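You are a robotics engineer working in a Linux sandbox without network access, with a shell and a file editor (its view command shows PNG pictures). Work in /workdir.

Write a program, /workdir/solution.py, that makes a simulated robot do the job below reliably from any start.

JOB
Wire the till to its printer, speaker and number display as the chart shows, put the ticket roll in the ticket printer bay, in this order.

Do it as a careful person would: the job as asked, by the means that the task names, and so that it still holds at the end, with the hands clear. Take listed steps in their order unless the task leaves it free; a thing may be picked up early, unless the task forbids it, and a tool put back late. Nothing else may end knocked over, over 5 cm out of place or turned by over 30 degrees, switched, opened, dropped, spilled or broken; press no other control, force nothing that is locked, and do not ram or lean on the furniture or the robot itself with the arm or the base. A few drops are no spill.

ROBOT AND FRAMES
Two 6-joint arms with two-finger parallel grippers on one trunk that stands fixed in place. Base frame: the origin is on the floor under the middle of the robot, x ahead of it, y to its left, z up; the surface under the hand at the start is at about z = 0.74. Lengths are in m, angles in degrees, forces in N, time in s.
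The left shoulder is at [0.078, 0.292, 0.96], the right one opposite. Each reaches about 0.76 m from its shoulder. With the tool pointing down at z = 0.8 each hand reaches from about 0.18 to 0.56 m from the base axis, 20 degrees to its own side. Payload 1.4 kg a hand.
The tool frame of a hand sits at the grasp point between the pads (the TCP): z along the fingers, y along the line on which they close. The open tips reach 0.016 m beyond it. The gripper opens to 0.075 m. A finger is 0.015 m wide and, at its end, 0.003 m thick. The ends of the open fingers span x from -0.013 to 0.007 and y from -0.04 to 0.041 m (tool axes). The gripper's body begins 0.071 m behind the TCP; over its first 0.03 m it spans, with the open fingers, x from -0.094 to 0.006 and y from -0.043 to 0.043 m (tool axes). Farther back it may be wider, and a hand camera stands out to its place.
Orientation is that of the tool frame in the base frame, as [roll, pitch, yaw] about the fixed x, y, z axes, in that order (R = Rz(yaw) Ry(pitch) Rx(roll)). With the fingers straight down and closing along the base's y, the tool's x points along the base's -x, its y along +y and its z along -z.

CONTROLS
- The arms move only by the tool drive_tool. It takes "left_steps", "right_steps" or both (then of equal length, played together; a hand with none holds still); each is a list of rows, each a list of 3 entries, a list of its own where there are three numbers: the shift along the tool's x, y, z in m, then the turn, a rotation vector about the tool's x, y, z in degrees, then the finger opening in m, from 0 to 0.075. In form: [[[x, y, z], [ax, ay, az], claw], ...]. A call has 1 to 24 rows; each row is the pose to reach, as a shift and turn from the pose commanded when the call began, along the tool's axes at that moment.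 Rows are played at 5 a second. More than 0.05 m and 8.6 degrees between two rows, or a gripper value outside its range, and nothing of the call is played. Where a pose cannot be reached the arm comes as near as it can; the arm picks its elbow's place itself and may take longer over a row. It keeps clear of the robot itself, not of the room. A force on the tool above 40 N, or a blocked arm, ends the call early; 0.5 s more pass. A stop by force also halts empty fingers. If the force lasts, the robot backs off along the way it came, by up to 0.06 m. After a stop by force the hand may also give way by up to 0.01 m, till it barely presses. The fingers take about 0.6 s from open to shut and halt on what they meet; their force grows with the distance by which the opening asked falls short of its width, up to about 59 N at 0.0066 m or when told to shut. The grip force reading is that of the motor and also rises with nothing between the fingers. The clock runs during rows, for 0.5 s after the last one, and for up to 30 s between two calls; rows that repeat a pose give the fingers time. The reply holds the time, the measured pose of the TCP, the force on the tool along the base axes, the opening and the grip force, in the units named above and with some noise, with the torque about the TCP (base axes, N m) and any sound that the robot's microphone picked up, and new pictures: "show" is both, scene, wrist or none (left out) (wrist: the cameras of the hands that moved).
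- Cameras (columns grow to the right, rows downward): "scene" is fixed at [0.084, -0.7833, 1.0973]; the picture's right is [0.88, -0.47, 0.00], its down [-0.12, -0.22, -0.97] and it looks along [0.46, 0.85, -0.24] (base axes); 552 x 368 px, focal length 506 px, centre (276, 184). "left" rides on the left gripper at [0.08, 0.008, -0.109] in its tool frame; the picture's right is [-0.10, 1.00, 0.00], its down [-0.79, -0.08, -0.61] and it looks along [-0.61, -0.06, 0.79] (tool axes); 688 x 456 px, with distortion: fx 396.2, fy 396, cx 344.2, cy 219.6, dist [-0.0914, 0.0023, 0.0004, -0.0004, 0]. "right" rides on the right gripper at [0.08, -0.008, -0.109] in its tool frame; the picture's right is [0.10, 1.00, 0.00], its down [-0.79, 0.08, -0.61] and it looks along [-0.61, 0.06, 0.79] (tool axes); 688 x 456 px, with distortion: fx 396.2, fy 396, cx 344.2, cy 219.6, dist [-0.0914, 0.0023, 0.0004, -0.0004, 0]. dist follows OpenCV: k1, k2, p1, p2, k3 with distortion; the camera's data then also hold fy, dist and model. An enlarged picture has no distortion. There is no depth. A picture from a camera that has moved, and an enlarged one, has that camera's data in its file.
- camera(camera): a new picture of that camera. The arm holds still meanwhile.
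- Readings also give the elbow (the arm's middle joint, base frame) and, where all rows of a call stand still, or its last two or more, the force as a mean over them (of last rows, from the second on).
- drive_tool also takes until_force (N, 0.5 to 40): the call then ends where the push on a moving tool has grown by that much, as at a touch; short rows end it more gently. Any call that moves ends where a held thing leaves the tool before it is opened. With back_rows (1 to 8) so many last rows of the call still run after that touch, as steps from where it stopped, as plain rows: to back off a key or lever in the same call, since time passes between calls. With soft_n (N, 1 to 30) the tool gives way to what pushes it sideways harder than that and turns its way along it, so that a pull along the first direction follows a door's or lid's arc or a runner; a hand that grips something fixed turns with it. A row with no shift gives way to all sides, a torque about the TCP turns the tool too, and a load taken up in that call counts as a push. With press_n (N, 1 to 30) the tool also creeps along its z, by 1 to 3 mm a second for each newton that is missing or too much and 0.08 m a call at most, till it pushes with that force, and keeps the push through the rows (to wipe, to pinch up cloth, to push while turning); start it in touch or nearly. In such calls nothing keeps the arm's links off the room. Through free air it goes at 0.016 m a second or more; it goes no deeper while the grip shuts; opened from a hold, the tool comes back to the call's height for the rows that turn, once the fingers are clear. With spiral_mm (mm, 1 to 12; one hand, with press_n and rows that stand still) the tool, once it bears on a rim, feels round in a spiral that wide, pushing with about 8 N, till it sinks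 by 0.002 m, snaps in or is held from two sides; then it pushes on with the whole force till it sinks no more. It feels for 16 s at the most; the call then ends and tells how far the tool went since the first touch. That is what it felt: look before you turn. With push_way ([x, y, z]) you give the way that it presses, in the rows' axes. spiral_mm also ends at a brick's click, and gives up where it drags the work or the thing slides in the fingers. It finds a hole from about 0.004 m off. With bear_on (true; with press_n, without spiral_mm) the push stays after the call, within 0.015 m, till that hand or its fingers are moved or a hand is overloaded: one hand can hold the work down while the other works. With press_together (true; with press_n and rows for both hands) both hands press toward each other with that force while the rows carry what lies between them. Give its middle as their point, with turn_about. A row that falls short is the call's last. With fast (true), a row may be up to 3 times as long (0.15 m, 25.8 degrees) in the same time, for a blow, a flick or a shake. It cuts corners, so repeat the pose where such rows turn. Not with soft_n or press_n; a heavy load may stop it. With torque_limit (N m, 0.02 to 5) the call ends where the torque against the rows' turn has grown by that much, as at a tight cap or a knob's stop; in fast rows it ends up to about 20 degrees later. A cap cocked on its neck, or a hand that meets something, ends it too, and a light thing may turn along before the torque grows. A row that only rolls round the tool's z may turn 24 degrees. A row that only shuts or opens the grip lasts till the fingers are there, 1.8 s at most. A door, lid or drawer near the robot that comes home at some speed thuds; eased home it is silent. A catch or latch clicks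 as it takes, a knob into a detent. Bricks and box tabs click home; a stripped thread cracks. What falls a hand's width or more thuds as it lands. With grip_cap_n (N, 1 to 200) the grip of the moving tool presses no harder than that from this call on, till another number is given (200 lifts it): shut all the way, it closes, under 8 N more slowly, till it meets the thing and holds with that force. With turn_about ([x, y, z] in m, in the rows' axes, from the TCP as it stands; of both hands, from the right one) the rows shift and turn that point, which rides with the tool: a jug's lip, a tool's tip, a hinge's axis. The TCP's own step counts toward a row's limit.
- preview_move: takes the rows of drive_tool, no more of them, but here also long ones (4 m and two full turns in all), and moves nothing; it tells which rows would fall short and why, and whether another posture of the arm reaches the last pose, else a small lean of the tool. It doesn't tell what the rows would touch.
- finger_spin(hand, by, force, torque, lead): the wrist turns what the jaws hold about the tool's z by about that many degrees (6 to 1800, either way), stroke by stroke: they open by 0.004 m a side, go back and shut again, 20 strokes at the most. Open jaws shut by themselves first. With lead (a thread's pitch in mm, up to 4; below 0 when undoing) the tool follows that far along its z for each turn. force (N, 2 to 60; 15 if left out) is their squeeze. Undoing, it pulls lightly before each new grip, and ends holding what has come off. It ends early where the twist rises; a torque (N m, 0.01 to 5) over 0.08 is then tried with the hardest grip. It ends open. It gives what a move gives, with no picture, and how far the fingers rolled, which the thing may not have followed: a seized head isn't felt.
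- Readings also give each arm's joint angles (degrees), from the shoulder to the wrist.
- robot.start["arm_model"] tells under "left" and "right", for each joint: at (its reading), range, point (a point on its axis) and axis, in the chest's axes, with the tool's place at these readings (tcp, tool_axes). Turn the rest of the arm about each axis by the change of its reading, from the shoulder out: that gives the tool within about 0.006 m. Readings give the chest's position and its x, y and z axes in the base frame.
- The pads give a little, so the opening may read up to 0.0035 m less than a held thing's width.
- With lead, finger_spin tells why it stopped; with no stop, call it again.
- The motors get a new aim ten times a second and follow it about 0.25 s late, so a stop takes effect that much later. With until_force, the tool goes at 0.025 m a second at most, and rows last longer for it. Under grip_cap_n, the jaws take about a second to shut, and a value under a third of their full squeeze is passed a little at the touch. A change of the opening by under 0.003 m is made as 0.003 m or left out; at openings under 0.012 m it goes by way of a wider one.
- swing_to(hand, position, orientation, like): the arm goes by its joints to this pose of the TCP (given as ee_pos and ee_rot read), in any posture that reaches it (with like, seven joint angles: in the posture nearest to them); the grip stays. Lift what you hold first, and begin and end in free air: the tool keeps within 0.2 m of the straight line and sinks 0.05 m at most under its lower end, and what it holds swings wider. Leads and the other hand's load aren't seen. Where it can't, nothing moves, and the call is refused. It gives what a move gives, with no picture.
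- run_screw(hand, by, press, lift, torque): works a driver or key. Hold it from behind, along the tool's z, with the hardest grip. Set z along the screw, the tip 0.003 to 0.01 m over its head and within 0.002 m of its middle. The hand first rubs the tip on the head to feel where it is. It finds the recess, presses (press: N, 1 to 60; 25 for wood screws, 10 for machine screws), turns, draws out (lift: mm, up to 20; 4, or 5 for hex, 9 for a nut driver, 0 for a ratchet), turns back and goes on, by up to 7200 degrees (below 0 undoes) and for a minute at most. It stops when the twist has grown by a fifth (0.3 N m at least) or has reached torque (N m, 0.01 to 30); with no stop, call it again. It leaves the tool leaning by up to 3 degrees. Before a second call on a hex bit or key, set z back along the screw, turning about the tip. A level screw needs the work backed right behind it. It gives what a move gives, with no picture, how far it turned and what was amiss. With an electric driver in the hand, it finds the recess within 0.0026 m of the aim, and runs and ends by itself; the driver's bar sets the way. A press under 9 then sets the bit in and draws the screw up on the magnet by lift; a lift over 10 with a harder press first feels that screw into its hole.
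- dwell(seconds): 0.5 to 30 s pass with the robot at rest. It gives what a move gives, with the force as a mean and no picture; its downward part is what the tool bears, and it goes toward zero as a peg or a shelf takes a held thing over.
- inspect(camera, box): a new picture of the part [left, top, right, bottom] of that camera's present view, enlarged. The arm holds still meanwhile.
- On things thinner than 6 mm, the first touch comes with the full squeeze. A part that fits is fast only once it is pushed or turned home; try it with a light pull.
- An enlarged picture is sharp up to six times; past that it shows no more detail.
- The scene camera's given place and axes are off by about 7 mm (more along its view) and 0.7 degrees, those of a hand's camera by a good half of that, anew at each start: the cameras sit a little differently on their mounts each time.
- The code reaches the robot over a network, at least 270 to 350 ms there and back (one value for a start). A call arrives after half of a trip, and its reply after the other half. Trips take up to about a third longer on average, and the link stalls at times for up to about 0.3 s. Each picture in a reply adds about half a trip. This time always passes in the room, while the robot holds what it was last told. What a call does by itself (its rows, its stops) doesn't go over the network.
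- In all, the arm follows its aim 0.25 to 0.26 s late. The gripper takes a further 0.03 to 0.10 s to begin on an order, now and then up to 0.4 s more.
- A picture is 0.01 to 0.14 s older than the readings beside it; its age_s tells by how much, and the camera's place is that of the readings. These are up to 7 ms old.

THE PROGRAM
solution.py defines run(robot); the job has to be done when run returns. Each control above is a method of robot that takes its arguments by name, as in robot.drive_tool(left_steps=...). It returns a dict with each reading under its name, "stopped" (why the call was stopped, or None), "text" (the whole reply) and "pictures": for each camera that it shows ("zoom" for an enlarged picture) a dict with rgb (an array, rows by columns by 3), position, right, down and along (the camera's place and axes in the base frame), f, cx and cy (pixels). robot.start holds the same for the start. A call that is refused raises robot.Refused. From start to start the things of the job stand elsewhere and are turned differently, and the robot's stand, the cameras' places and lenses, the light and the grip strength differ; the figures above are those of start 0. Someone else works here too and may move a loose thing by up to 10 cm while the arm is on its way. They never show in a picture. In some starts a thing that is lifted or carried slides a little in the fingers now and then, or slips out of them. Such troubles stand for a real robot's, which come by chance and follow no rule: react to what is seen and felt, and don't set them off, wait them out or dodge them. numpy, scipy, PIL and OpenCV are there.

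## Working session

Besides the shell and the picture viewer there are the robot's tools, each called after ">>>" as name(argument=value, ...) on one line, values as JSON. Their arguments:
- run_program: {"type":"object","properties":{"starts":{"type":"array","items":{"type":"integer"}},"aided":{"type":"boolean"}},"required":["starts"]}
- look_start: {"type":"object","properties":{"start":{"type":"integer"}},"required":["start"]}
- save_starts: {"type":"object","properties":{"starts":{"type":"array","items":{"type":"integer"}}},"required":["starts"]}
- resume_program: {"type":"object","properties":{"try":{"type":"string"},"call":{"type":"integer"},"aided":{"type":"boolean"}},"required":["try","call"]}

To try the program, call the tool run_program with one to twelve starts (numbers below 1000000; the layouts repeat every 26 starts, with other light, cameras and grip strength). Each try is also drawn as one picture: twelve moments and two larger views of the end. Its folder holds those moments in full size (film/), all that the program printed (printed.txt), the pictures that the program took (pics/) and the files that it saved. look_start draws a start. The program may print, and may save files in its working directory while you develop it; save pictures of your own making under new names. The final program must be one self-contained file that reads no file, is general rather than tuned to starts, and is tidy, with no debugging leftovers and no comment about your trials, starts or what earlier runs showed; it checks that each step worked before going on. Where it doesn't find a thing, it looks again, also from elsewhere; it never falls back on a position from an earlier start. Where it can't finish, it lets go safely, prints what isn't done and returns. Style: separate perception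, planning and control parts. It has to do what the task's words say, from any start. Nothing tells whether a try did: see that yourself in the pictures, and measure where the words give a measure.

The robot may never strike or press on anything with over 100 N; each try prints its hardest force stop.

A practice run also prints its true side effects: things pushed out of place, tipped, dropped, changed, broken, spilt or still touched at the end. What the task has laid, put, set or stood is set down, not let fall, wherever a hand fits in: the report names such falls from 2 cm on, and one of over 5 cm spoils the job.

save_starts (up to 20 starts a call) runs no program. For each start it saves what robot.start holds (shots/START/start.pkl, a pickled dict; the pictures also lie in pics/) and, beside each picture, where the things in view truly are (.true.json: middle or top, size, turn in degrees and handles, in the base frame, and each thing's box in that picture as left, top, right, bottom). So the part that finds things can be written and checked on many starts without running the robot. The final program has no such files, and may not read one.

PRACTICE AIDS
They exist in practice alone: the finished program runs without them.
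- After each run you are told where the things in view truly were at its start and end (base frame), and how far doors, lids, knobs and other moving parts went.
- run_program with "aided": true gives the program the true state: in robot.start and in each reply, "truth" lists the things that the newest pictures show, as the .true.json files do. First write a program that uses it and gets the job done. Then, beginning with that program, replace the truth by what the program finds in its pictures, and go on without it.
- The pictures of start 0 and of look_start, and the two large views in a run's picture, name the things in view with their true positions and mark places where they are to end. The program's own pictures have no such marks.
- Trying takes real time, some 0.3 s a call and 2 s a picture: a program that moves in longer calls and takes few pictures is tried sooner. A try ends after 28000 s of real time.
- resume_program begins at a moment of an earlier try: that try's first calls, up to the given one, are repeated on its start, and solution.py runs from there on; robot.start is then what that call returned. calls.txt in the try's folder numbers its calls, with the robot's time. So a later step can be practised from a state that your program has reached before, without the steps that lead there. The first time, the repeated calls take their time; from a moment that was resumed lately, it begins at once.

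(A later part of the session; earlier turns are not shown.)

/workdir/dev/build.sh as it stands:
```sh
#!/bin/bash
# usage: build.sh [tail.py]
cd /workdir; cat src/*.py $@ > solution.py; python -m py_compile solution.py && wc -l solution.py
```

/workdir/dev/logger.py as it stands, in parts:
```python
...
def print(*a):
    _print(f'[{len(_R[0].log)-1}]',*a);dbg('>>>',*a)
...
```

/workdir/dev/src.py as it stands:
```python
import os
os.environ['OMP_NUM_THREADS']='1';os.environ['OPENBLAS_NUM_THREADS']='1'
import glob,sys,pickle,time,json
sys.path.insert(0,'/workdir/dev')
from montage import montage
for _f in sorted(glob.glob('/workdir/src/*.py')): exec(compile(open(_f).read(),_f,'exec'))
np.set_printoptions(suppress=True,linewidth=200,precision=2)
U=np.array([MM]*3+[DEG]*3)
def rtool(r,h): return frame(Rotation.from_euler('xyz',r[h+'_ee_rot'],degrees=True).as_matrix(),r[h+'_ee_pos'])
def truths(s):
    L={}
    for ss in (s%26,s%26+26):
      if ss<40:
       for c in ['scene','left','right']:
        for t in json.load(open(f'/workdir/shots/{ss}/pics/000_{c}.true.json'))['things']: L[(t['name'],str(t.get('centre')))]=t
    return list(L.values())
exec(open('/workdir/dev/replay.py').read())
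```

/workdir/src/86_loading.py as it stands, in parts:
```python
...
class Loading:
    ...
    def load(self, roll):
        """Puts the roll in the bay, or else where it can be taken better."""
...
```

```bash
cd /workdir && cat src/10_base.py src/20_models.py | cut -c1-200
```

```text
"""Wires a till to its printer, speaker and number display, then loads the ticket roll.

Parts: models of the things, geometry and kinematics, perception, planning, control, the job.
Lengths are in metres and angles in radians unless a name or comment says otherwise.
"""
import itertools
from collections import Counter
from contextlib import suppress
from dataclasses import dataclass, field
from functools import lru_cache, partial

import cv2
import numpy as np
from scipy import ndimage
from scipy.sparse.csgraph import dijkstra
from scipy.spatial.distance import cdist
from scipy.spatial.transform import Rotation

MM = 0.001
DEG = np.pi / 180
TABLE_Z = 0.74
UP = np.array([0.0, 0.0, 1.0])
HANDS = ("left", "right")


# ======================================================================================
# Geometry and kinematics
# ======================================================================================

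def turn(vector):
    """Rotation matrix of a rotation vector."""
    return cv2.Rodrigues(np.asarray(vector, float))[0]


def turn_vector(matrix):
    return Rotation.from_matrix(matrix).as_rotvec()


def frame(axes=None, origin=(0, 0, 0)):
    pose = np.eye(4)
    if axes is not None:
        pose[:3, :3] = axes
    pose[:3, 3] = origin
    return pose


def inverse(pose):
    return frame(pose[:3, :3].T, -pose[:3, :3].T @ pose[:3, 3])


def carry(pose, points):
    """Points given in a frame, expressed in that frame's parent."""
    return np.asarray(points, float) @ pose[:3, :3].T + pose[:3, 3]


def nudged(pose, step):
    """The pose shifted by step[:3] and turned by step[3:], both in its own axes."""
    return pose @ frame(turn(step[3:]), step[:3])


def shifted(pose, shift):
    return frame(pose[:3, :3], pose[:3, 3] + shift)


def gap(start, end):
    """The step that nudges start onto end."""
    between = inverse(start) @ end
    return np.r_[between[:3, 3], turn_vector(between[:3, :3])]


def level_frame(x, y, heading, z=TABLE_Z):
    return frame(turn(UP * heading), (x, y, z))


def heading_of(pose):
    return np.arctan2(pose[1, 0], pose[0, 0])


def wrapped(angle):
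    return (angle + np.pi) % (2 * np.pi) - np.pi


def unit(vector):
    return vector / np.linalg.norm(vector, axis=-1, keepdims=True)


def tool_axes(heading, tilt):
    """Fingers down and closing across the heading, then tilted so that they point along it."""
    return turn(UP * heading) @ turn([0, -tilt, 0]) @ np.diag([-1.0, 1.0, -1.0])


def jacobian(function, x, step=1e-6):
    """Value and numerical derivative of a vector function."""
    value = function(x)
    return value, np.stack([(function(x + e) - value) / step for e in np.eye(len(x)) * step], axis=1)


class Kinematics:
    """The six moving joints of one arm, in the base frame."""

    def __init__(self, start, hand):
        model = start["arm_model"][hand]
        self.moving = [i for i, (low, high) in enumerate(model["range"]) if high > low]
        chest = np.array(start["chest position"])
        self.home = np.radians(model["at"])[self.moving]
        self.limits = np.radians(model["range"])[self.moving]
        self.points = np.array(model["point"])[self.moving] + chest
        self.axes = unit(np.array(model["axis"])[self.moving])
        axes = Rotation.from_matrix(np.array(model["tool_axes"]).T).as_matrix()
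        self.tool = frame(axes, np.array(model["tcp"]) + chest)

    def chain(self, joints):
        """Tool pose, and each joint's point and axis."""
        pose, points, axes = np.eye(4), [], []
        for point, axis, angle in zip(self.points, self.axes, joints - self.home):
            points.append(carry(pose, point))
            axes.append(pose[:3, :3] @ axis)
            rotation = turn(axis * angle)
            pose = pose @ frame(rotation, point - rotation @ point)
        return pose @ self.tool, np.array(points), np.array(axes)

    def motion(self, joints):
        """Tool pose, and the tool's step (in its own axes) for each radian of each joint."""
        pose, points, axes = self.chain(joints)
        rotation = pose[:3, :3]
        return pose, np.hstack([np.cross(axes, pose[:3, 3] - points) @ rotation, axes @ rotation]).T

    def solve(self, goal, joints=None):
        """Joint angles that reach the pose, or None."""
        joints = self.home.copy() if joints is None else joints.copy()
        weight = np.array([1, 1, 1, 0.2, 0.2, 0.2])
        for _ in range(40):
            pose, motion = self.motion(joints)
            error, motion = gap(pose, goal) * weight, motion * weight[:, None]
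            if np.linalg.norm(error) < 0.03 * MM:
                return joints
            step = np.linalg.solve(motion.T @ motion + 1e-4 * np.eye(6), motion.T @ error)
            joints = np.clip(joints + step / max(1, np.abs(step).max() / 0.4), *self.limits.T)
        return None

    def room(self, joints):
        """Angle left to the nearest joint stop."""
        return min((joints - self.limits[:, 0]).min(), (self.limits[:, 1] - joints).min())


# ======================================================================================
# Models of the things
# ======================================================================================

# Bold capitals of the printed labels, 100 units high: advance, then outline and holes as x y pairs.
GLYPHS = {
    "A": (105, "4 0 40 100 65 100 101 0 80 0 72 26 33 26 25 0", "38 41 66 41 52 85"),
    "D": (105, "10 0 10 100 47 100 69 97 85 87 96 70 99 50 96 31 86 14 71 4 52 0",
          "31 16 50 16 65 20 75 33 78 50 75 67 65 79 47 84 31 84"),
    "E": (97, "10 0 10 100 88 100 88 84 31 84 31 59 84 59 84 43 31 43 31 16 91 16 91 0"),
    "I": (40.4, "10 0 10 100 31 100 31 0"),
    "K": (105, "10 0 10 100 31 100 31 55 76 100 100 100 58 58 104 0 79 0 43 46 31 36 31 0"),
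    "L": (88.8, "10 0 10 100 31 100 31 16 84 16 84 0"),
    "N": (105, "10 0 10 100 34 100 77 24 77 100 95 100 95 0 71 0 28 76 28 0"),
    "O": (113, "6 50 10 72 22 90 38 99 56 101 75 99 91 90 103 72 107 50 103 28 91 10 75 1 56 -1 38 1 22 10 10 28",
          "27 50 30 33 40 20 56 15 73 20 83 33 86 50 83 67 73 80 56 85 40 80 30 67"),
    "P": (97, "10 0 10 100 55 100 72 97 84 89 91 77 92 66 88 53 79 42 68 37 55 35 31 35 31 0",
          "31 51 53 51 65 55 71 67 66 79 52 84 31 84"),
    "R": (105, "10 0 10 100 60 100 76 98 88 92 96 81 97 70 95 58 87 48 75 42 102 0 78 0 55 38 31 38 31 0",
          "31 54 58 54 71 58 76 69 71 80 58 84 31 84"),
    "S": (97, "4 26 24 29 29 20 38 15 49 14 64 17 71 27 67 36 55 41 30 47 16 55 9 64 8 75 12 88 24 98 48 101 "
              "70 98 82 90 89 75 68 73 62 83 48 87 33 84 28 74 33 66 47 61 71 55 85 46 91 30 87 13 74 2 48 -1 "
              "25 1 11 11"),
    "T": (88.8, "34 0 34 84 2 84 2 100 87 100 87 84 55 84 55 0"),
    "Y": (83.6, "25 0 25 41 -11 100 11 100 35 58 60 100 82 100 46 41 46 0"),
    "8": (80.8, "40 101 24 99 12 91 7 76 11 61 24 52 10 45 4 28 8 12 21 2 40 -2 60 2 73 12 77 28 71 45 57 52 "
                "70 61 74 76 69 91 57 99",
          "40 45 51 41 56 29 52 17 40 13 29 17 25 29 30 41", "40 87 50 83 53 73 50 63 40 59 31 63 28 73 31 83"),
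}


def box_outline(u, v, width, height):
    return np.array([(-1, -1), (-1, 1), (1, 1), (1, -1)]) * (width / 2, height / 2) + (u, v)


def disc_outline(u, v, diameter, corners=32):
    angles = np.arange(corners) * 2 * np.pi / corners
    return np.c_[np.cos(angles), np.sin(angles)] * diameter / 2 + (u, v)


def lettering(word, u, v, width, height):
    """The outlines of each letter of a word whose middle is at (u, v)."""
    letters, pen = [], 0
    for letter in word:
        advance, *outlines = GLYPHS[letter]
        letters.append([np.array(o.split(), float).reshape(-1, 2) + (pen, 0) for o in outlines])
        pen += advance
    left, right = letters[0][0][:, 0].min(), letters[-1][0][:, 0].max()
    scale = (width / (right - left), height / 100)
    return [[(o - ((left + right) / 2, 50)) * scale + (u, v) for o in letter] for letter in letters]


@dataclass(eq=False)
class Face:
    """What is printed on the side of a device that carries its sockets.

    Places are in mm: u to the right of the face's middle, v above the table. The device's frame
    stands at u = v = 0, with x pointing into the device.
    """
    paint: float
    ink: float
    shapes: list = field(default_factory=list)
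    marks: list = field(default_factory=list)
    letters: list = field(default_factory=list)
    landmarks: list = field(default_factory=list)
    sockets: dict = field(default_factory=dict)

    def add(self, outlines, shade, margin=None):
        """Prints a shape; with a margin, it also becomes a mark to measure by."""
        self.shapes.append((outlines, shade))
        if margin is not None:
            corners = np.vstack(outlines)
            self.marks.append((*(corners.min(0) - margin), *(corners.max(0) + margin)))

    def add_word(self, word, u, v, width, height):
        for letter in lettering(word, u, v, width, height):
            self.add(letter, self.ink, margin=1.4)
            self.letters.append(self.marks.pop())

    def add_socket(self, name, u, label):
        """Prints a socket and its label, given as (offset, width, height)."""
        size, (offset, width, height) = SOCKET_SIZES[name], label
        outline = box_outline if len(size) == 2 else disc_outline
        self.add([outline(u, SOCKET_V, *np.add(size, 2 * SOCKET_RIM))], 150, margin=0.8)
        self.add([outline(u, SOCKET_V, *size)], 30)
        self.sockets[name] = self.marks[-1]
        self.add_word(name.upper(), u + offset, LABEL_V, width, height)
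        self.landmarks.append((u - width / 2 - 3, SOCKET_V - 8, u + width / 2 + 3, LABEL_V + 7))


# In mm: width and height, or diameter, of each socket; its rim; the heights of its middle and of its label.
SOCKET_SIZES = {"printer": (12.6, 9.2), "speaker": (4.4,), "display": (6.4,)}
SOCKET_RIM, SOCKET_PROUD, SOCKET_V, LABEL_V = 0.8, 0.3, 45.0, 65.7


def make_faces():
    till, printer, speaker, display = Face(180, 35), Face(50, 240), Face(160, 35), Face(48, 230)
    till.add_socket("printer", -90, label=(0.0, 53.0, 8.6))
    till.add_socket("display", 20, label=(0.0, 53.5, 8.9))
    till.add_socket("speaker", 100, label=(-0.25, 54.35, 7.9))
    for vents in np.split(np.linspace(-126.4, 127.3, 36), 12):
        till.add([box_outline(u, 15.55, 2.4, 17) for u in vents], 50, margin=2.2)
    printer.add_socket("printer", 0, label=(0.2, 53.8, 8.6))
    speaker.add_socket("speaker", 0, label=(-0.05, 54.25, 7.9))
    for columns in np.split(np.linspace(-27, 27, 8), 4):
        for rows in np.split(84 + 7.48 * np.arange(6), 3):
            speaker.add([disc_outline(u, v, 3.7) for u in columns for v in rows], 35, margin=1.8)
    display.add_socket("display", 0, label=(0.2, 53.5, 8.9))
    display.add([box_outline(0, 113, 88, 58)], 22)
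    for digit in lettering("88", -0.15, 112.65, 61.6, 39.5):
        display.add(digit, 100, margin=1.5)
    bay = Face(100, 30, landmarks=[(-19.0, -7.0, 19.0, 7.0)])
    bay.add_word("ROLL", 0, 0, 33.2, 8.6)
    return {"till": till, "printer": printer, "speaker": speaker, "display": display, "bay": bay}


FACES = make_faces()
DEVICES = ("till", "printer", "speaker", "display")


def face_points(uv, proud=0.0):
    """Places on a face, in mm, as points in the device's frame."""
    uv = np.asarray(uv, float)
    return np.stack([np.full(uv.shape[:-1], -proud), -uv[..., 0], uv[..., 1]], axis=-1) * MM


# Boxes (near x, far x, right y, left y, bottom z, top z) in each device's frame.
SOLIDS = {
    "till": [(0, 0.32, -0.145, 0.145, 0, 0.083), (0.014, 0.14, -0.125, 0.125, 0.083, 0.137),
             (0.16, 0.30, -0.13, 0.13, 0.083, 0.095)],
    "printer": [(0, 0.115, -0.0525, 0.0525, 0, 0.105)],
    "speaker": [(0, 0.07, -0.0425, 0.0425, 0, 0.139)],
    "display": [(0, 0.04, -0.0525, 0.0525, 0, 0.149)],
}
# The part of the table on which things may lie, in the printer's frame.
TABLE_TOP = (-0.27, 0.1, -0.75, 0.33, -0.01, 0.06)
# How far to the left of the till each device roughly stands; this only guides the search for it.
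ROW = {"till": 0.0, "printer": 0.255, "speaker": -0.235, "display": -0.37}

# The hand, in the tool frame.
OPEN = 0.075
CAMERA_AT = np.array([0.08, 0.0, -0.109])
# Sections through the end of a finger: z, front x, back x, thickness.
FINGER_END = ((0.016, -0.004, 0.005, 0.0028), (0.004, -0.0145, 0.0052, 0.0052), (-0.006, -0.023, 0.0055, 0.007))
# A finger seen from the side (x, z), and boxes round the gripper, the wrist and the camera.
FINGER_PROFILE = ((0.0055, -0.071), (0.0055, -0.02), (0.005, 0.016), (-0.004, 0.016), (-0.032, -0.017),
                  (-0.05, -0.038), (-0.068, -0.046), (-0.094, -0.05), (-0.094, -0.071))
HAND_BLOCKS = ((-0.094, 0.006, -0.043, 0.043, -0.101, -0.071), (-0.1, 0.01, -0.045, 0.045, -0.135, -0.101),
               (-0.125, 0.0, -0.045, 0.045, -0.2, -0.135), (0.068, 0.091, -0.02, 0.02, -0.124, -0.101))


def finger_end(side, opening):
    """Corners of the end of the finger on the +y (side 1) or -y (side -1) side, in the tool frame."""
    return np.array([(x, side * (opening / 2 + y), z) for z, front, back, thickness in FINGER_END
                     for x in (front, back) for y in (0, thickness)])


def past_fingers(points, eye, opening, margin):
    """Which points the eye sees clear of nearly shut fingers; all in the tool frame."""
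    x, y, z = np.moveaxis(np.linspace(points, eye, 60), 2, 0)
    front = np.interp(-z, *np.array([(-z, x) for x, z in FINGER_PROFILE[3:8]]).T)
    within = (np.abs(y) > opening / 2 - margin) & (x > front - margin) & (x < 0.0055 + margin) & (z < 0.016 + margin)
    return ~within.any(axis=0)


def box_corners(box):
    return np.array(list(itertools.product(box[:2], box[2:4], box[4:])), float)


def box_distance(points, box):
    """Distance of points from a box; negative inside it."""
    beyond = np.maximum(np.array(box[::2]) - points, points - np.array(box[1::2]))
    return np.linalg.norm(np.maximum(beyond, 0), axis=-1) + np.minimum(beyond.max(axis=-1), 0)


# The direction, in the tool frame, in which the camera sees past the fingertips.
FREE_SIGHT = np.array([-np.sin(19 * DEG), 0.0, np.cos(19 * DEG)])

ROLL_RADIUS, ROLL_CORE, ROLL_WIDTH = 0.029, 0.006, 0.044
# The roll with its holder, in the roll's frame: y along its axis, z up.
ROLL_BOX = (-0.031, 0.031, -0.026, 0.026, -0.033, 0.03)
# In the printer's frame: the bay's floor, as a face, and the middle of the roll as it stands there.
BAY_FLOOR, BAY_DEPTH = frame(turn([0, np.pi / 2, 0]), (0.0495, 0.0, 0.08)), 0.024
ROLL_SEAT = BAY_FLOOR[:3, 3] + ROLL_RADIUS * UP
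ROLL_RIMS = np.array([(x, y, z) for x, z in disc_outline(0, 0, 2 * ROLL_RADIUS)
                      for y in (-ROLL_WIDTH / 2, ROLL_WIDTH / 2)])
```

```bash
cd /workdir && cat src/30_camera.py src/50_outlines.py; cat dev/lint.py
```

```text
# ======================================================================================
# Perception: pictures, and the printed marks on the devices
# ======================================================================================

# The size, in mm, of a pixel of a face that is drawn from its model.
PRINT_STEP = 0.1


class Picture:
    """One picture, the camera's pose as read and as best known (x right, y down, z ahead), and the marks seen."""

    def __init__(self, data):
        axes = Rotation.from_matrix(np.c_[data["right"], data["down"], data["along"]]).as_matrix()
        self.read_pose = self.pose = frame(axes, data["position"])
        self.focal = np.array([data["f"], data.get("fy", data["f"])])
        self.centre = np.array([data["cx"], data["cy"]]) - 0.5
        self.lens = np.array(data.get("dist", np.zeros(5)), float)
        self.rgb = np.asarray(data["rgb"], np.float32)
        self.size = np.array(self.rgb.shape[1::-1])
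        self.grey = self.rgb[..., :2].min(axis=2)
        self.marks = []

    def distorted(self, flat):
        k1, k2, p1, p2, k3 = self.lens[:5]
        x, y = flat[..., 0], flat[..., 1]
        r2 = np.minimum(x * x + y * y, 2.5)
        radial = 1 + r2 * (k1 + r2 * (k2 + r2 * k3))
        return np.stack([x * radial + 2 * p1 * x * y + p2 * (r2 + 2 * x * x),
                         y * radial + 2 * p2 * x * y + p1 * (r2 + 2 * y * y)], axis=-1)

    def pixels(self, points, pose=None):
        local = carry(inverse(self.pose if pose is None else pose), points)
        return self.distorted(local[..., :2] / np.maximum(local[..., 2:], 1e-3)) * self.focal + self.centre

    def rays(self, pixels):
        seen = (np.asarray(pixels, float) - self.centre) / self.focal
        flat = seen.copy()
        for _ in range(8):
            flat += seen - self.distorted(flat)
        return unit(np.concatenate([flat, np.ones_like(flat[..., :1])], axis=-1)) @ self.pose[:3, :3].T

    def on_level(self, pixels, z):
        """Where the pixels' rays meet the level plane at height z."""
        rays, eye = self.rays(pixels), self.pose[:3, 3]
        return eye + rays * (z - eye[2]) / np.minimum(rays[..., 2:], -1e-3)

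    def holds(self, pixels, margin=1):
        return np.all((pixels >= margin) & (pixels <= self.size - 1 - margin), axis=-1)

    def sample(self, image, pixels, interpolation=cv2.INTER_LINEAR):
        return cv2.remap(image, pixels.astype(np.float32), None, interpolation, borderMode=cv2.BORDER_REPLICATE)


@lru_cache(maxsize=None)
def printed(device, area):
    """An area (left, bottom, right, top; mm) of a device's face, drawn from its model."""
    left, bottom, right, top = area
    step = PRINT_STEP / 2
    image = np.full((round((top - bottom) / step), round((right - left) / step)), FACES[device].paint, np.uint8)
    for outlines, shade in FACES[device].shapes:
        corners = [np.round((((o - (left, top)) * (1, -1)) / step - 0.5) * 16).astype(np.int32) for o in outlines]
        cv2.fillPoly(image, corners, shade, shift=4)
    return cv2.resize(image, None, fx=0.5, fy=0.5, interpolation=cv2.INTER_AREA).astype(np.float32)


def peak(scores):
    """Sub-pixel place (column, row) and height of the highest score, or None at the border."""
    row, column = np.unravel_index(scores.argmax(), scores.shape)
    if not (0 < row < scores.shape[0] - 1 and 0 < column < scores.shape[1] - 1):
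        return None
    lines = scores[row, column - 1:column + 2], scores[row - 1:row + 2, column]
    fine = [0.5 * (a - c) / min(a - 2 * b + c, -1e-9) for a, b, c in lines]
    return np.add((column, row), fine), scores[row, column]


def is_golden(picture, corners):
    """Whether a quadrangle of the picture has the speaker's paint, which tells its label from the till's."""
    grid = np.linspace(np.linspace(*corners[:2], 8), np.linspace(*corners[:1:-1], 8), 16)
    _, green, blue = np.median(picture.sample(picture.rgb, grid), axis=(0, 1))
    return blue < 0.42 * green


def match_area(picture, device, pose, area, reach, least_scale=1.0):
    """Seeks an area of a face within reach (mm) of where it is expected.

    Gives its middle in the device's frame, the pixel that shows it and the correlation, or None.
    """
    middle, size = np.add(area[:2], area[2:]) / 2, np.subtract(area[2:], area[:2])
    proud = SOCKET_PROUD if area in FACES[device].sockets.values() else 0.0
    probe = carry(pose, face_points(middle + np.array([(0, 0), (1, 0), (0, 1)])))
    sight = unit(probe[0] - picture.pose[:3, 3])
    pixels = picture.pixels(probe)
    scale = np.linalg.norm(pixels[1:] - pixels[0], axis=1)
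    if (sight @ pose[:3, 0] < 0.25 or sight @ picture.pose[:3, 2] < 0.6 or scale.min() < least_scale
            or not picture.holds(pixels[0], margin=-reach * scale.min())):
        return None
    count = np.maximum(np.round(size * np.minimum(scale * (1.0 if reach > 4 else 2.0), 8)), 4).astype(int)
    step = size / count
    pad = np.ceil(reach / step).astype(int) + 1
    grid = np.stack(np.meshgrid(*[np.arange(n + 2 * p) - (n - 1) / 2 - p for n, p in zip(count, pad)]), axis=-1)
    where = picture.pixels(carry(pose, face_points(middle + grid * step * (1, -1), proud)))
    is_digit = device == "display" and area[1] > 80
    seen = picture.sample(picture.rgb[..., 0].copy() if is_digit else picture.grey, where, cv2.INTER_CUBIC)
    blur = 0.6 / scale / PRINT_STEP
    model = cv2.GaussianBlur(printed(device, area), (0, 0), blur[0], sigmaY=blur[1])
    model = cv2.resize(model, tuple(count.tolist()), interpolation=cv2.INTER_AREA)
    found = peak(cv2.matchTemplate(seen, model, cv2.TM_CCOEFF_NORMED))
    if found is None:
        return None
    place = middle + (found[0] - pad) * step * (1, -1)
    corners = picture.pixels(carry(pose, face_points(box_outline(*place, *size * 0.9))))
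    if not picture.holds(corners, 0).all():
        return None
    if area in FACES[device].landmarks and is_golden(picture, corners) != (device == "speaker"):
        return None
    return face_points(middle, proud), picture.pixels(carry(pose, face_points(place, proud))), found[1]


def match_glimpse(picture, device, pose, window, reach):
    """Tells which part of a face a picture shows in a window where that part is expected.

    Gives the point of the device at the window's middle, its pixel and the correlation, or None.
    """
    middle, size = np.add(window[:2], window[2:]) / 2, np.subtract(window[2:], window[:2])
    grid = np.stack(np.meshgrid(*[np.arange(n) - (n - 1) / 2 for n in np.round(size / PRINT_STEP)]), axis=-1)
    where = picture.pixels(carry(pose, face_points(middle + grid * PRINT_STEP * (1, -1))))
    if not picture.holds(where).all():
        return None
    area = (*np.floor(middle - size / 2 - reach).tolist(), *np.ceil(middle + size / 2 + reach).tolist())
    pixel_size = size[0] / np.linalg.norm(where[0, 0] - where[0, -1])
    model = cv2.GaussianBlur(printed(device, area), (0, 0), 0.7 * pixel_size / PRINT_STEP)
    found = peak(cv2.matchTemplate(model, picture.sample(picture.grey, where, cv2.INTER_CUBIC), cv2.TM_CCOEFF_NORMED))
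    if found is None:
        return None
    place = (area[0], area[3]) + (found[0] + np.array(where.shape[1::-1]) / 2) * PRINT_STEP * (1, -1)
    return face_points(place), picture.pixels(carry(pose, face_points(middle))), found[1]


# ======================================================================================
# Perception: outlines, plugs and cables
# ======================================================================================

def tint(picture, colour):
    """How much more of the colour each pixel has than grey, cream or yellow would."""
    red, green, blue = np.moveaxis(picture.rgb, 2, 0)
    return {"blue": lambda: blue - np.maximum(red, green),
            "green": lambda: green - np.maximum(red, blue),
            "red": lambda: 0.7 * (red - 2 * green + np.minimum(green, blue))}[colour]()


def tinted(picture, colour):
    """The tint as a share of the brightness."""
    return tint(picture, colour) / (picture.rgb.max(axis=2) + 12)


def hull_outline(corners, eye, rounding, spacing):
    """Points and outward normals along the outline of a rounded convex body, as seen from the eye."""
    ahead = unit(corners.mean(axis=0) - eye)
    across = unit(np.cross(ahead, np.eye(3)[np.abs(ahead).argmin()]))
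    local = (corners - eye) @ np.c_[across, np.cross(ahead, across), ahead]
    order = cv2.convexHull((local[:, :2] / local[:, 2:]).astype(np.float32), returnPoints=False).ravel()
    starts, ends = corners[order], corners[np.roll(order, -1)]
    sides = unit(np.cross(starts - eye, ends - eye))
    sides *= -np.sign(sides @ ahead)[:, None]
    points, normals = [], []
    for start, end, before, side in zip(starts, ends, np.roll(sides, 1, axis=0), sides):
        bend = int(rounding * np.linalg.norm(side - before) / spacing + 0.5)
        run = int(np.linalg.norm(np.cross(end - start, ahead)) / spacing + 0.5)
        points += [np.tile(start, (bend, 1)), np.linspace(start, end, 2 * run + 1)[1::2]]
        normals += [unit(np.linspace(before, side, 2 * bend + 1)[1::2]), np.tile(side, (run, 1))]
    points, normals = np.vstack(points), np.vstack(normals)
    return points + rounding * normals, normals


def plug_outline(lead, eye):
    """Points and outward normals along the outline of a plug's body and boot, in its frame."""
    r = lead.rounding
    core = box_corners((r - lead.length, -r, r - lead.width / 2, lead.width / 2 - r,
                        r - lead.height / 2, lead.height / 2 - r))
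    body, body_normals = hull_outline(core, eye, r, 0.7 * MM)
    share = np.linspace(0, 1, 12)
    axis = np.outer(-lead.length - share * lead.boot, (1, 0, 0))
    radii = np.interp(share, (0, 1), lead.boot_radii)
    stub = np.vstack([axis, axis[-1] - np.outer(np.arange(1, 6), (1.5 * MM, 0, 0))])
    off_stub = np.linalg.norm(np.cross(unit(body - eye)[:, None], stub - eye), axis=2)
    free = (off_stub > np.pad(radii, (0, 5), "edge") + 0.7 * MM).all(axis=1)
    side = unit(np.cross((1, 0, 0), eye))
    boot_normals = np.repeat([side, -side], len(axis) - 2, axis=0)
    boot = np.tile(axis[1:-1], (2, 1)) + boot_normals * np.tile(radii[1:-1], 2)[:, None]
    depth = np.linalg.norm(body - eye, axis=1).mean()
    beyond = (eye + unit(boot - eye) * depth) @ body_normals.T - np.sum(body * body_normals, axis=1)
    clear = beyond.max(axis=1) > 1.0 * MM
    return np.vstack([body[free], boot[clear]]), np.vstack([body_normals[free], boot_normals[clear]])


def seek_edges(picture, image, pixels, ways, reach, least_step):
    """How far along each way (pixels) the image falls most steeply, and whether it does so clearly."""
    step = max(0.5, reach / 12)
    offsets = np.arange(-reach - 3 * step, reach + 3.01 * step, step)
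    lines = picture.sample(image, pixels[:, None] + offsets[:, None] * ways[:, None])
    fall = -ndimage.gaussian_filter1d(lines, 1.6, axis=1, order=1, mode="nearest")
    nearness = np.exp(-0.5 * (offsets / reach) ** 2)
    at = np.clip((fall * nearness).argmax(axis=1), 1, len(offsets) - 2)
    rows = np.arange(len(at))
    before, best, after = fall[rows, at - 1], fall[rows, at], fall[rows, at + 1]
    fine = 0.5 * (before - after) / np.minimum(before - 2 * best + after, -1e-9)
    inner, outer = lines[rows, np.maximum(at - 4, 0)], lines[rows, np.minimum(at + 4, len(offsets) - 1)]
    clear = (inner - outer > least_step) & (np.abs(fine) < 1) & picture.holds(pixels, margin=2)
    return offsets[at] + np.clip(fine, -1, 1) * step, clear, inner, outer


def fit_outline(picture, outline, edges, pose, spread, reaches, guess=None):
    """Moves a body until its outline lies on the picture's edges.

    outline(pose) gives its points and normals, edges(pixels, ways, reach) the offsets of the edges
    and which were found. The body is taken to lie within the spread (a step's six parts) of the
    pose. Gives its pose and the share of the outline that the picture confirms.
    """
    step = np.zeros(6) if guess is None else gap(pose, guess)
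    share = 0.0
    for reach in reaches:
        placed = nudged(pose, step)
        points, normals = outline(placed)
        pixels = picture.pixels(carry(placed, points))
        ways = picture.pixels(carry(placed, points + normals * MM)) - pixels
        scale = np.median(np.linalg.norm(ways, axis=1))
        ways = unit(ways)
        offsets, found = edges(pixels, ways, max(reach / MM * scale, 1.5))
        if found.sum() < 10:
            return placed, 0.0
        points, ways, goals = points[found], ways[found], (pixels + ways * offsets[:, None])[found]
        noise = 0.3 + 0.1 * scale

        def misfit(trial):
            return np.sum((picture.pixels(carry(nudged(pose, trial), points)) - goals) * ways, axis=1) / noise

        for slack in (0.6, 0.3):
            error, slope = jacobian(misfit, step)
            weight = 1 / (1 + (error / max(slack * reach / MM * scale / noise, 1.0)) ** 2) ** 2
            information = slope.T @ (slope * weight[:, None]) + np.diag(spread ** -2.0)
            step = step - np.linalg.solve(information, slope.T @ (weight * error) + step / spread ** 2)
        share = (np.abs(misfit(step)) < 2).sum() / len(found)
    return nudged(pose, step), share


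def fit_plug(picture, lead, pose, spread, reach, guess=None, fingers=None):
    """Fits a plug's outline; fingers gives the hand's pose and opening where it holds the plug."""
    image = cv2.GaussianBlur(tint(picture, lead.colour), (0, 0), 0.6)

    def outline(placed):
        points, normals = plug_outline(lead, carry(inverse(placed), picture.pose[:3, 3]))
        if fingers is None:
            return points, normals
        to_tool = inverse(fingers[0])
        free = past_fingers(carry(to_tool @ placed, points), carry(to_tool, picture.pose[:3, 3]), fingers[1], 0.0)
        return points[free], normals[free]

    def edges(pixels, ways, reach):
        offsets, clear, inner, outer = seek_edges(picture, image, pixels, ways, reach, 3)
        level = np.clip(0.15 * np.percentile(inner, 85), 3, 7)
        coloured = inner > (level if fingers is None else -25)
        return offsets, clear & coloured & (inner - outer > level) & (outer < 0.6 * np.maximum(inner, 0))

    reaches = np.geomspace(reach, 0.7 * MM, 5)
    return fit_outline(picture, outline, edges, pose, spread, reaches, guess)


# How far a plug may be from the pose in which it is sought: three shifts and three turns.
LYING_SPREAD = np.array([0.02, 0.02, 1.5 * MM, 2 * DEG, 2 * DEG, 30 * DEG])
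NEAR_SPREAD = np.array([0.4 * MM, 8 * MM, 4 * MM, 2 * DEG, 2 * DEG, 8 * DEG])
HELD_SPREAD = np.array([4 * MM, 2 * MM, 3 * MM, 1.5 * DEG, 6 * DEG, 1.5 * DEG])
SEATED_SPREAD = np.array([8 * MM, 2 * MM, 1 * MM, 2 * DEG, 3 * DEG, 3 * DEG])


def levelled(pose):
    return level_frame(*pose[:2, 3], heading_of(pose), pose[2, 3])


def lead_mask(picture, lead):
    mask = cv2.GaussianBlur(tinted(picture, lead.colour), (0, 0), 0.8) > 0.2
    return cv2.morphologyEx(mask.astype(np.uint8), cv2.MORPH_CLOSE, np.ones((3, 3), np.uint8))


def lead_points(picture, lead):
    """Points on the table, some millimetres apart, that show the lead's colour."""
    rows, columns = np.nonzero(lead_mask(picture, lead))
    return np.unique(np.round(picture.on_level(np.c_[columns, rows], CABLE_Z) / (3 * MM)), axis=0) * 3 * MM


def lead_course(points, end):
    """Follows a cable's points from its end. Gives (distance, level frame with x towards the end) pairs."""
    points = np.vstack([end, points[np.linalg.norm(points - end, axis=1) < 0.2]])
    links = cdist(points, points)
    along = dijkstra(np.where(links < 0.025, links, 0), indices=0)
    distances = np.arange(0.03, 0.19, 0.01)
    parts = [points[np.abs(along - distance) < 0.005] for distance in distances]
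    places = [part.mean(axis=0) if len(part) and part.std(axis=0).max() < 5 * MM else None for part in parts]
    return [(distance, level_frame(*place[:2], np.arctan2(*(before - after)[1::-1]), CABLE_Z))
            for distance, before, place, after in zip(distances[1:], places, places[1:], places[2:])
            if all(each is not None for each in (before, place, after))]


def plug_lumps(picture, mask, level):
    """The middles of the patches of a mask that, at this height, are too thick to be cable."""
    inside = cv2.distanceTransform(mask, cv2.DIST_L2, 5)
    rows, columns = np.nonzero(inside > 2)
    depth = (picture.on_level(np.c_[columns, rows], level) - picture.pose[:3, 3]) @ picture.pose[:3, 2]
    thick = np.zeros(mask.shape, bool)
    thick[rows, columns] = (inside[rows, columns] * depth / picture.focal[0] > 4.6 * MM) & (depth < 0.7)
    labels, count = ndimage.label(thick)
    return [picture.on_level((column, row), level)
            for row, column in ndimage.center_of_mass(thick, labels, np.arange(1, count + 1))]


def lying_plug(picture, lead, mask, middle):
    """The pose of a plug that lies flat and in full view about this middle, or None."""
    soft = cv2.GaussianBlur(mask.astype(np.float32), (0, 0), 1.0)
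    neck = np.outer(np.linspace(0.2, 1.2, 6) * -lead.boot - lead.length, (1, 0, 0))

    def cover(pose, points):
        return picture.sample(soft, picture.pixels(carry(pose, points[None]))).mean()

    def contrast(pose):
        points, normals = plug_outline(lead, carry(inverse(pose), picture.pose[:3, 3]))
        return cover(pose, points - 1.5 * MM * normals) - cover(pose, points + 1.5 * MM * normals)

    poses = [frame(turn(UP * heading), middle) @ frame(None, -lead.middle) for heading in np.arange(0, 360, 12) * DEG]
    scores = [contrast(pose) for pose in poses]
    peaks = [i for i in np.argsort(scores)[::-1] if scores[i] >= max(0.25, *np.roll(scores, 1 - i)[:3])]
    fits = [fit_plug(picture, lead, poses[i], LYING_SPREAD, 4 * MM) for i in peaks[:3]]
    fits = [(pose, share) for pose, share in fits
            if share > 0.65 and abs(pose[2, 3] - middle[2] - 2 * MM) < 9 * MM and cover(pose, neck) > 0.6]
    return levelled(max(fits, key=lambda fit: fit[1])[0]) if fits else None


@dataclass(eq=False)
class LooseEnd:
    """An end of a lead: its plug's middle, the plug's pose if that is plain to see, and the cable behind it."""
    middle: np.ndarray
    plug: np.ndarray = None
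    course: list = ()

    @property
    def heading(self):
        return heading_of(self.course[0][1] if self.plug is None else self.plug)


def loose_ends(picture, lead, bearings, filled):
    """The ends of a lead that lie about, and not in one of the filled ports."""
    eye, mask, points, ends = picture.pose[:3, 3], lead_mask(picture, lead), lead_points(picture, lead), []
    plugged = [carry(bearings.socket(port), lead.middle) for port in filled if port.lead == lead]
    for middle in plug_lumps(picture, mask, TABLE_Z + lead.height / 2):
        near_plugged = any(np.linalg.norm(np.cross(unit(middle - eye), plug - eye)) < 0.025 for plug in plugged)
        if not near_plugged and not bearings.hides(eye, middle):
            ends.append(LooseEnd(middle, lying_plug(picture, lead, mask, middle), lead_course(points, middle)))
    return [end for end in ends if end.plug is not None or len(end.course) >= 3]


def plug_near(picture, lead, pose):
    """The pose of a lying plug if it is seen close to this one, else None."""
    def fit(aside):
        plug, share = fit_plug(picture, lead, pose, NEAR_SPREAD, 4 * MM, nudged(pose, (0, *aside, 0, 0, 0)))
        return plug, share if plug[2, 3] > TABLE_Z + 1 * MM else 0.0

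    plug, share = fit((0, 0))
    if share < 0.7:
        asides = itertools.product(np.array([-12, -6, 0, 6, 12]) * MM, np.array([-4, 0, 4]) * MM)
        plug, share = max(map(fit, asides), key=lambda entry: entry[1])
    return levelled(plug) if share > 0.6 else None


def stands_out(picture, lead, socket):
    """How far a plug stands out of a socket: infinitely if none is there, None if the picture does not tell.

    A picture tells little of a plug's distance, so it is taken to be where the line of sight meets the socket's axis.
    """
    def fit(out):
        return fit_plug(picture, lead, socket, SEATED_SPREAD, 4 * MM, nudged(socket, (-out, 0, 0, 0, 0, 0)))

    plug, share = max(map(fit, (0, 6 * MM, 12 * MM)), key=lambda entry: entry[1])
    if share > 0.65:
        place = carry(inverse(socket) @ plug, lead.middle)
        sight = place - carry(inverse(socket), picture.pose[:3, 3])
        return lead.middle[0] - place[0] + sight[0] * (sight[1:] @ place[1:]) / (sight[1:] @ sight[1:])
    body = carry(socket, np.mgrid[-26:-11:2, -6:7:2, 0:1].T.reshape(1, -1, 3) * MM)
    return np.inf if (picture.sample(tinted(picture, lead.colour), picture.pixels(body)) > 0.15).mean() < 0.2 else None


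def held_plug(picture, lead, tool, held, opening):
    """The pose of a plug in the fingers, in the tool frame, sought round the last known one; or None."""
    def fit(step):
        pose, share = fit_plug(picture, lead, last, HELD_SPREAD, 2.5 * MM, nudged(last, step), (tool, opening))
        return share - 0.04 * np.linalg.norm(gap(last, pose) / HELD_SPREAD), pose

    last = tool @ held
    score, pose = fit(np.zeros(6))
    if score < 0.75:
        slips = itertools.product((-5 * MM, 0, 5 * MM), (-3 * MM, 0, 3 * MM), (-12 * DEG, 0, 12 * DEG))
        score, pose = max((fit((x, 0, z, 0, pitch, 0)) for x, z, pitch in slips), key=lambda entry: entry[0])
    return inverse(tool) @ pose if score > 0.55 else None
import ast,re,collections
s=open('/workdir/solution.py').read();t=ast.parse(s)
for i,l in enumerate(s.split('\n'),1):
    if len(l)>120: print('long',i,len(l),l[:80])
    if l!=l.rstrip(): print('trail',i)
loads=collections.Counter()
for n in ast.walk(t):
    if isinstance(n,ast.Name) and isinstance(n.ctx,ast.Load): loads[n.id]+=1
    if isinstance(n,ast.Attribute) and isinstance(n.ctx,ast.Load): loads[n.attr]+=1
for n in ast.walk(t):
    if isinstance(n,(ast.FunctionDef,ast.ClassDef)) and not loads[n.name] and not n.name.startswith('__'): print('unused def',n.name)
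    if isinstance(n,(ast.Import,ast.ImportFrom)):
        for a in n.names:
            if not loads[a.asname or a.name]: print('unused import',a.name)
    if isinstance(n,ast.Attribute) and isinstance(n.ctx,ast.Store) and not loads[n.attr]: print('unused attr',n.attr)
for n in t.body:
    if isinstance(n,ast.Assign):
        for m in ast.walk(n.targets[0]):
            if isinstance(m,ast.Name) and not loads[m.id]: print('unused const',m.id)
for f in ast.walk(t):
    if isinstance(f,ast.FunctionDef):
        ld={n.id for n in ast.walk(f) if isinstance(n,ast.Name) and isinstance(n.ctx,ast.Load)}
        for n in ast.walk(f):
            if isinstance(n,ast.Name) and isinstance(n.ctx,ast.Store) and n.id not in ld and n.id!='_': print('unused local',f.name,n.id)
        for a in f.args.args:
            if a.arg not in ld and a.arg!='self': print('unused arg',f.name,a.arg)
        if f.end_lineno-f.lineno>32: print('longish',f.name,f.end_lineno-f.lineno)
import builtins
defined={n.id for n in ast.walk(t) if isinstance(n,ast.Name) and isinstance(n.ctx,ast.Store)}|{n.name for n in ast.walk(t) if isinstance(n,(ast.FunctionDef,ast.ClassDef))}|{a.arg for n in ast.walk(t) if isinstance(n,ast.arguments) for a in n.args+n.kwonlyargs+[x for x in (n.vararg,n.kwarg) if x]}|{a.asname or a.name for n in ast.walk(t) if isinstance(n,(ast.Import,ast.ImportFrom)) for a in n.names}|set(dir(builtins))|{n.name for n in ast.walk(t) if isinstance(n,ast.ExceptHandler)}
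print('undefined',{n.id for n in ast.walk(t) if isinstance(n,ast.Name)}-defined)
```

```bash
cd /workdir && cat dev/t_22.py dev/t_22b.py; head -c 600 dev/c22.json; echo; ls runs | grep -E "start(22|48|74)$"; grep -l "c22" dev/*.py; cat dev/x9.py dev/x10.py | head -120
```

```text
exec(open('/workdir/dev/src.py').read())
S=pickle.load(open('/workdir/shots/22/start.pkl','rb'))
printer=level_frame(0.703-0.0495*.7071,-0.052+0.0495*.7071,-45*DEG)
B=Bearings(Kinematics(S,'right'),printer@frame(None,(0,-0.255,0)))
for d,y in (('printer',0),('speaker',-0.49),('display',-0.625)): B.expect(d,printer@frame(None,(0,y,0)))
B.note_reading(rtool(S,'right'),np.radians(S['right_joint angles'])[B.kinematics.moving])
p=Planner(B,Bench())
print(B.kinematics.points,B.kinematics.tool[:3,3])
for port in (Port('speaker',LEADS[1]),Port('display',LEADS[2])):
  print(port,B.socket(port)[:3,3])
  for t in (0,10,20,30,36,42,48):
    row=''
    for f in range(-75,76,15):
      home=B.socket(port)@frame(turn([f*DEG,0,0]))@plug_grip(t*DEG)
      room=min(p.hand_room(home,0.012),carry(home,hand_points(0.012))[:,2].min()-TABLE_Z)
      seed=np.r_[p.azimuth(home[:3,3]) * B.kinematics.axes[0, 2], np.radians([30, 100, 20, 90, 0])]
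      q=p.joints(shifted(home,-0.03*B.socket(port)[:3,0]),seed)
      row+='%4.0f/%s '%(room*1000,'---' if q is None else '%3.0f'%(q[2]/DEG))
    print('%2d'%t,row)
exec(open('/workdir/dev/src.py').read())
S=pickle.load(open('/workdir/shots/22/start.pkl','rb'))
printer=level_frame(0.703-0.0495*.7071,-0.052+0.0495*.7071,-45*DEG)
res=[]
for hand in HANDS:
  B=Bearings(Kinematics(S,hand),printer@frame(None,(0,-0.255,0)))
  for d,y in (('printer',0),('speaker',-0.49),('display',-0.625)): B.expect(d,printer@frame(None,(0,y,0)))
  B.note_reading(rtool(S,hand),np.radians(S[hand+'_joint angles'])[B.kinematics.moving])
  p=Planner(B,Bench());port=Port('display',LEADS[2]);K=B.kinematics
  for flip in (0,1):
    print(hand,'flip',flip,'   rolls -90..90')
    for t in range(-40,71,10):
      row=''
      for f in range(-90,91,15):
        ax=tool_axes(0,t*DEG)@turn([0,0,np.pi*flip]);tip=finger_end(1,0)[:4]@ax.T
        g=frame(ax,(-0.016-tip[:,0].max(),0,-3.8*MM-tip[:,2].min()))
        home=B.socket(port)@frame(turn([f*DEG,0,0]))@g
        room=min(p.hand_room(home,0.012),carry(home,hand_points(0.012))[:,2].min()-TABLE_Z);q=None
        if room>0.003:
          for da in (0,-0.6,0.6):
            for j6 in (0,1.5,-1.5):
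              q=p.joints(home,np.r_[(p.azimuth(home[:3,3])+da)*K.axes[0,2],np.radians([30,100,20,90]),j6])
              if q is not None: break
            if q is not None: break
        row+='   .   ' if room<=0.003 else '%3.0f/%s'%(room*1000,'---' if q is None else '%3.0f'%(q[2]/DEG))
        if q is not None: res.append((hand,flip,t,f,home.tolist()))
      if row.strip(' .'): print('%3d'%t,row)
json.dump(res,open('/workdir/dev/c22.json','w'));print(len(res))
[["left", 0, 50, -75, [[-0.9777375625362574, 0.1830127018922193, 0.10264311838485732, 0.21109124557735182], [-0.06869860719217011, 0.18301270189221933, -0.9807073224545464, -0.42988441048116], [-0.19826689127414615, -0.9659258262890683, -0.16636567534280192, 0.787669672890466], [0.0, 0.0, 0.0, 1.0]]], ["left", 0, 50, -60, [[-0.9236239791560408, 0.3535533905932738, 0.14804980624087807, 0.21036260366630083], [-0.014585023811953486, 0.35355339059327384, -0.9353006345985256, -0.430613052392211], [-0.3830222215594891, -0.8660254037844386, -0.32139380484326974, 0.7901574119852898], [0.0, 0.0, 0.0, 1
014_start22
015_start22
016_start22
017_start22
018_start22
024_start22
030_start48
031_start74
dev/t_22b.py
# resume: only the roll step
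def run(robot):
    robot=Logged(robot)
    try:
        job=Job(robot);job.bench.holder=level_frame(0.5,0.325,0,0.773)
        job.arms[0].set_fingers(OPEN)
        print(job.load_roll());job.arms[0].park()
    except Exception: dbg(traceback.format_exc());raise
    finally: robot.save()
# half-inserted plug scenarios
_n=[0]
@hook(Plugging,'push_home')
def _(f,s):
    _n[0]+=1
    if _n[0] in (1,3,5):
        mode=_n[0]
        if mode==3: s.push(7*MM,2)
        if mode==5: s.push(s.lead.tip,7)
        s.push(s.offset()[0]-2*MM,0)
        if not s.snapped:
            dbg('SCENARIO',mode,s.offset()/MM)
            s.arm.set_fingers(s.lead.width+0.014);s.arm.follow([shifted(s.arm.pose,0.012*UP)]);s.arm.set_fingers(0.0) if False else None
            s.arm.reply['%s_width'%s.arm.hand]=0.0
            raise Trouble('scenario')
    return f(s)
def run(robot):
    robot=Logged(robot)
    try:
        job=Job(robot);job.find_roll()
        print(job.wire(LEADS[0]));print(job.wire(LEADS[1]))
    except Exception: dbg(traceback.format_exc());raise
    finally: robot.save()
```

```bash
cd /workdir && python - <<'EOF'
import pickle,json
S=pickle.load(open('shots/22/start.pkl','rb'))
for k,v in S.items():
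    if k not in('pictures','text','arm_model'): print(k,v)
print(json.dumps(S['arm_model']['right']))
EOF
ls shots/22 shots/22/pics 2>/dev/null; cat shots/22/pics/*scene*.true.json 2>/dev/null | head -c 2500
```

```text
stopped None
time_s 0.0
left_ee_pos [0.2927, 0.4084, 1.0017]
left_ee_rot [179.7, -0.2, -179.9]
left_force [1.3, 0.5, 0.6]
left_moment [0.02, 0.0, -0.04]
left_width 0.0749
left_grip_force 0.0
left_joint angles [-21.2, 5.7, 0.0, 93.7, 80.7, 90.4, -21.1]
left_elbow [0.1029, 0.3171, 1.223]
right_ee_pos [0.3029, -0.2527, 1.0048]
right_ee_rot [179.8, 0.0, -179.8]
right_force [-0.9, 0.4, -0.5]
right_moment [0.0, 0.0, 0.0]
right_width 0.0749
right_grip_force 0.0
right_joint angles [9.2, 4.2, 0.0, 94.6, 81.2, 89.8, 9.1]
right_elbow [0.0988, -0.294, 1.223]
chest position [0.0, -0.0001, 0.9599]
chest axes [[1.0, 0.0004, 0.0], [-0.0004, 1.0, 0.0], [0.0, 0.0, 1.0]]
{"at": [9.24, 4.21, 0.0, 94.56, 81.2, 89.81, 9.11], "range": [[-148.0, 173.0], [-88.0, 118.0], [0.0, 0.0], [2.0, 175.0], [-88.0, 88.0], [2.0, 178.0], [-118.0, 118.0]], "point": [[0.06, -0.3, -0.0409], [0.0797, -0.2968, 0.0], [0.0797, -0.2968, 0.0], [0.0989, -0.2937, 0.2633], [0.3469, -0.2533, 0.2852], [0.3859, -0.247, 0.2112], [0.3469, -0.2532, 0.1759]], "axis": [[0.0, 0.0, 1.0], [-0.1606, 0.987, 0.0], [0.0, 0.0, 0.0], [-0.1606, 0.987, 0.0], [-0.1606, 0.987, 0.0], [-0.987, -0.1606, -0.0004], [-0.0001, 0.0033, -1.0]], "slides": [false, false, false, false, false, false, false], "tcp": [0.3029, -0.2529, 0.0449], "tool_axes": [[-1.0, -0.0023, 0.0001], [-0.0023, 1.0, 0.0033], [-0.0001, 0.0033, -1.0]]}
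shots/22:
pics
start.pkl

shots/22/pics:
000_left.json
000_left.png
000_left.true.json
000_right.json
000_right.png
000_right.true.json
000_scene.json
000_scene.png
000_scene.true.json
{"time_s": 0.0, "things": [{"name": "blue lead", "centre": [0.449, -0.008, 0.743], "corners": [[0.547, 0.045, 0.746], [0.455, 0.063, 0.742], [0.402, -0.054, 0.742], [0.485, -0.113, 0.746]], "top_z": 0.746, "box": [281, 255, 350, 309]}, {"name": "blue plug", "centre": [0.507, -0.122, 0.746], "size": [0.016, 0.012, 0.051], "yaw": -111.0, "tilt": 90, "foot_top_z": [0.74, 0.752], "box": [272, 250, 297, 259]}, {"name": "blue plug", "centre": [0.569, 0.036, 0.746], "size": [0.016, 0.012, 0.051], "yaw": -112.0, "tilt": 90, "foot_top_z": [0.74, 0.752], "box": [253, 297, 282, 308]}, {"name": "green lead", "centre": [0.329, -0.13, 0.743], "corners": [[0.402, -0.088, 0.746], [0.338, -0.076, 0.742], [0.299, -0.173, 0.742], [0.356, -0.21, 0.746]], "top_z": 0.746, "box": [339, 228, 381, 262]}, {"name": "green plug", "centre": [0.424, -0.097, 0.746], "size": [0.012, 0.012, 0.052], "yaw": -110.0, "tilt": 90, "foot_top_z": [0.74, 0.752], "box": [314, 253, 339, 261]}, {"name": "green plug", "centre": [0.379, -0.218, 0.746], "size": [0.012, 0.012, 0.052], "yaw": -110.0, "tilt": 90, "foot_top_z": [0.74, 0.752], "box": [320, 225, 342, 231]}, {"name": "red lead", "centre": [0.303, -0.283, 0.743], "corners": [[0.463, -0.157, 0.746], [0.351, -0.158, 0.743], [0.228, -0.372, 0.742], [0.363, -0.468, 0.746]], "top_z": 0.749, "box": [302, 191, 384, 248]}, {"name": "red plug", "centre": [0.482, -0.167, 0.746], "size": [0.012, 0.012, 0.048], "yaw": -117.0, "tilt": 90, "foot_top_z": [0.74, 0.752], "box": [281, 239, 303, 247]}, {"name": "ticket roll", "centre": [0.666, 0.086, 0.773], "size": [0.044, 0.058, 0.058], "yaw":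 0.0, "tilt": 2, "foot_top_z": [0.743, 0.803], "box": [200, 294, 230, 333]}, {"name": "ticket printer bay", "top": [0.703, -0.052, 0.82], "size": [0.05, 0.064], "yaw": -135.0}, {"name": "cream till", "centre": [0.612, -0.343, 0.808], "size": [0.29, 0.32, 0.135], "yaw": -138.0, "tilt": 0, "foot_top_z": [0.74, 0.875], "box": [134, 153, 312, 259]}]}
```

```bash
cd /workdir && dev/build.sh && python dev/lint.py; dev/build.sh dev/logger.py
```

```text
2311 solution.py
longish match_area 33
longish find_row 33
undefined set()
2461 solution.py
```

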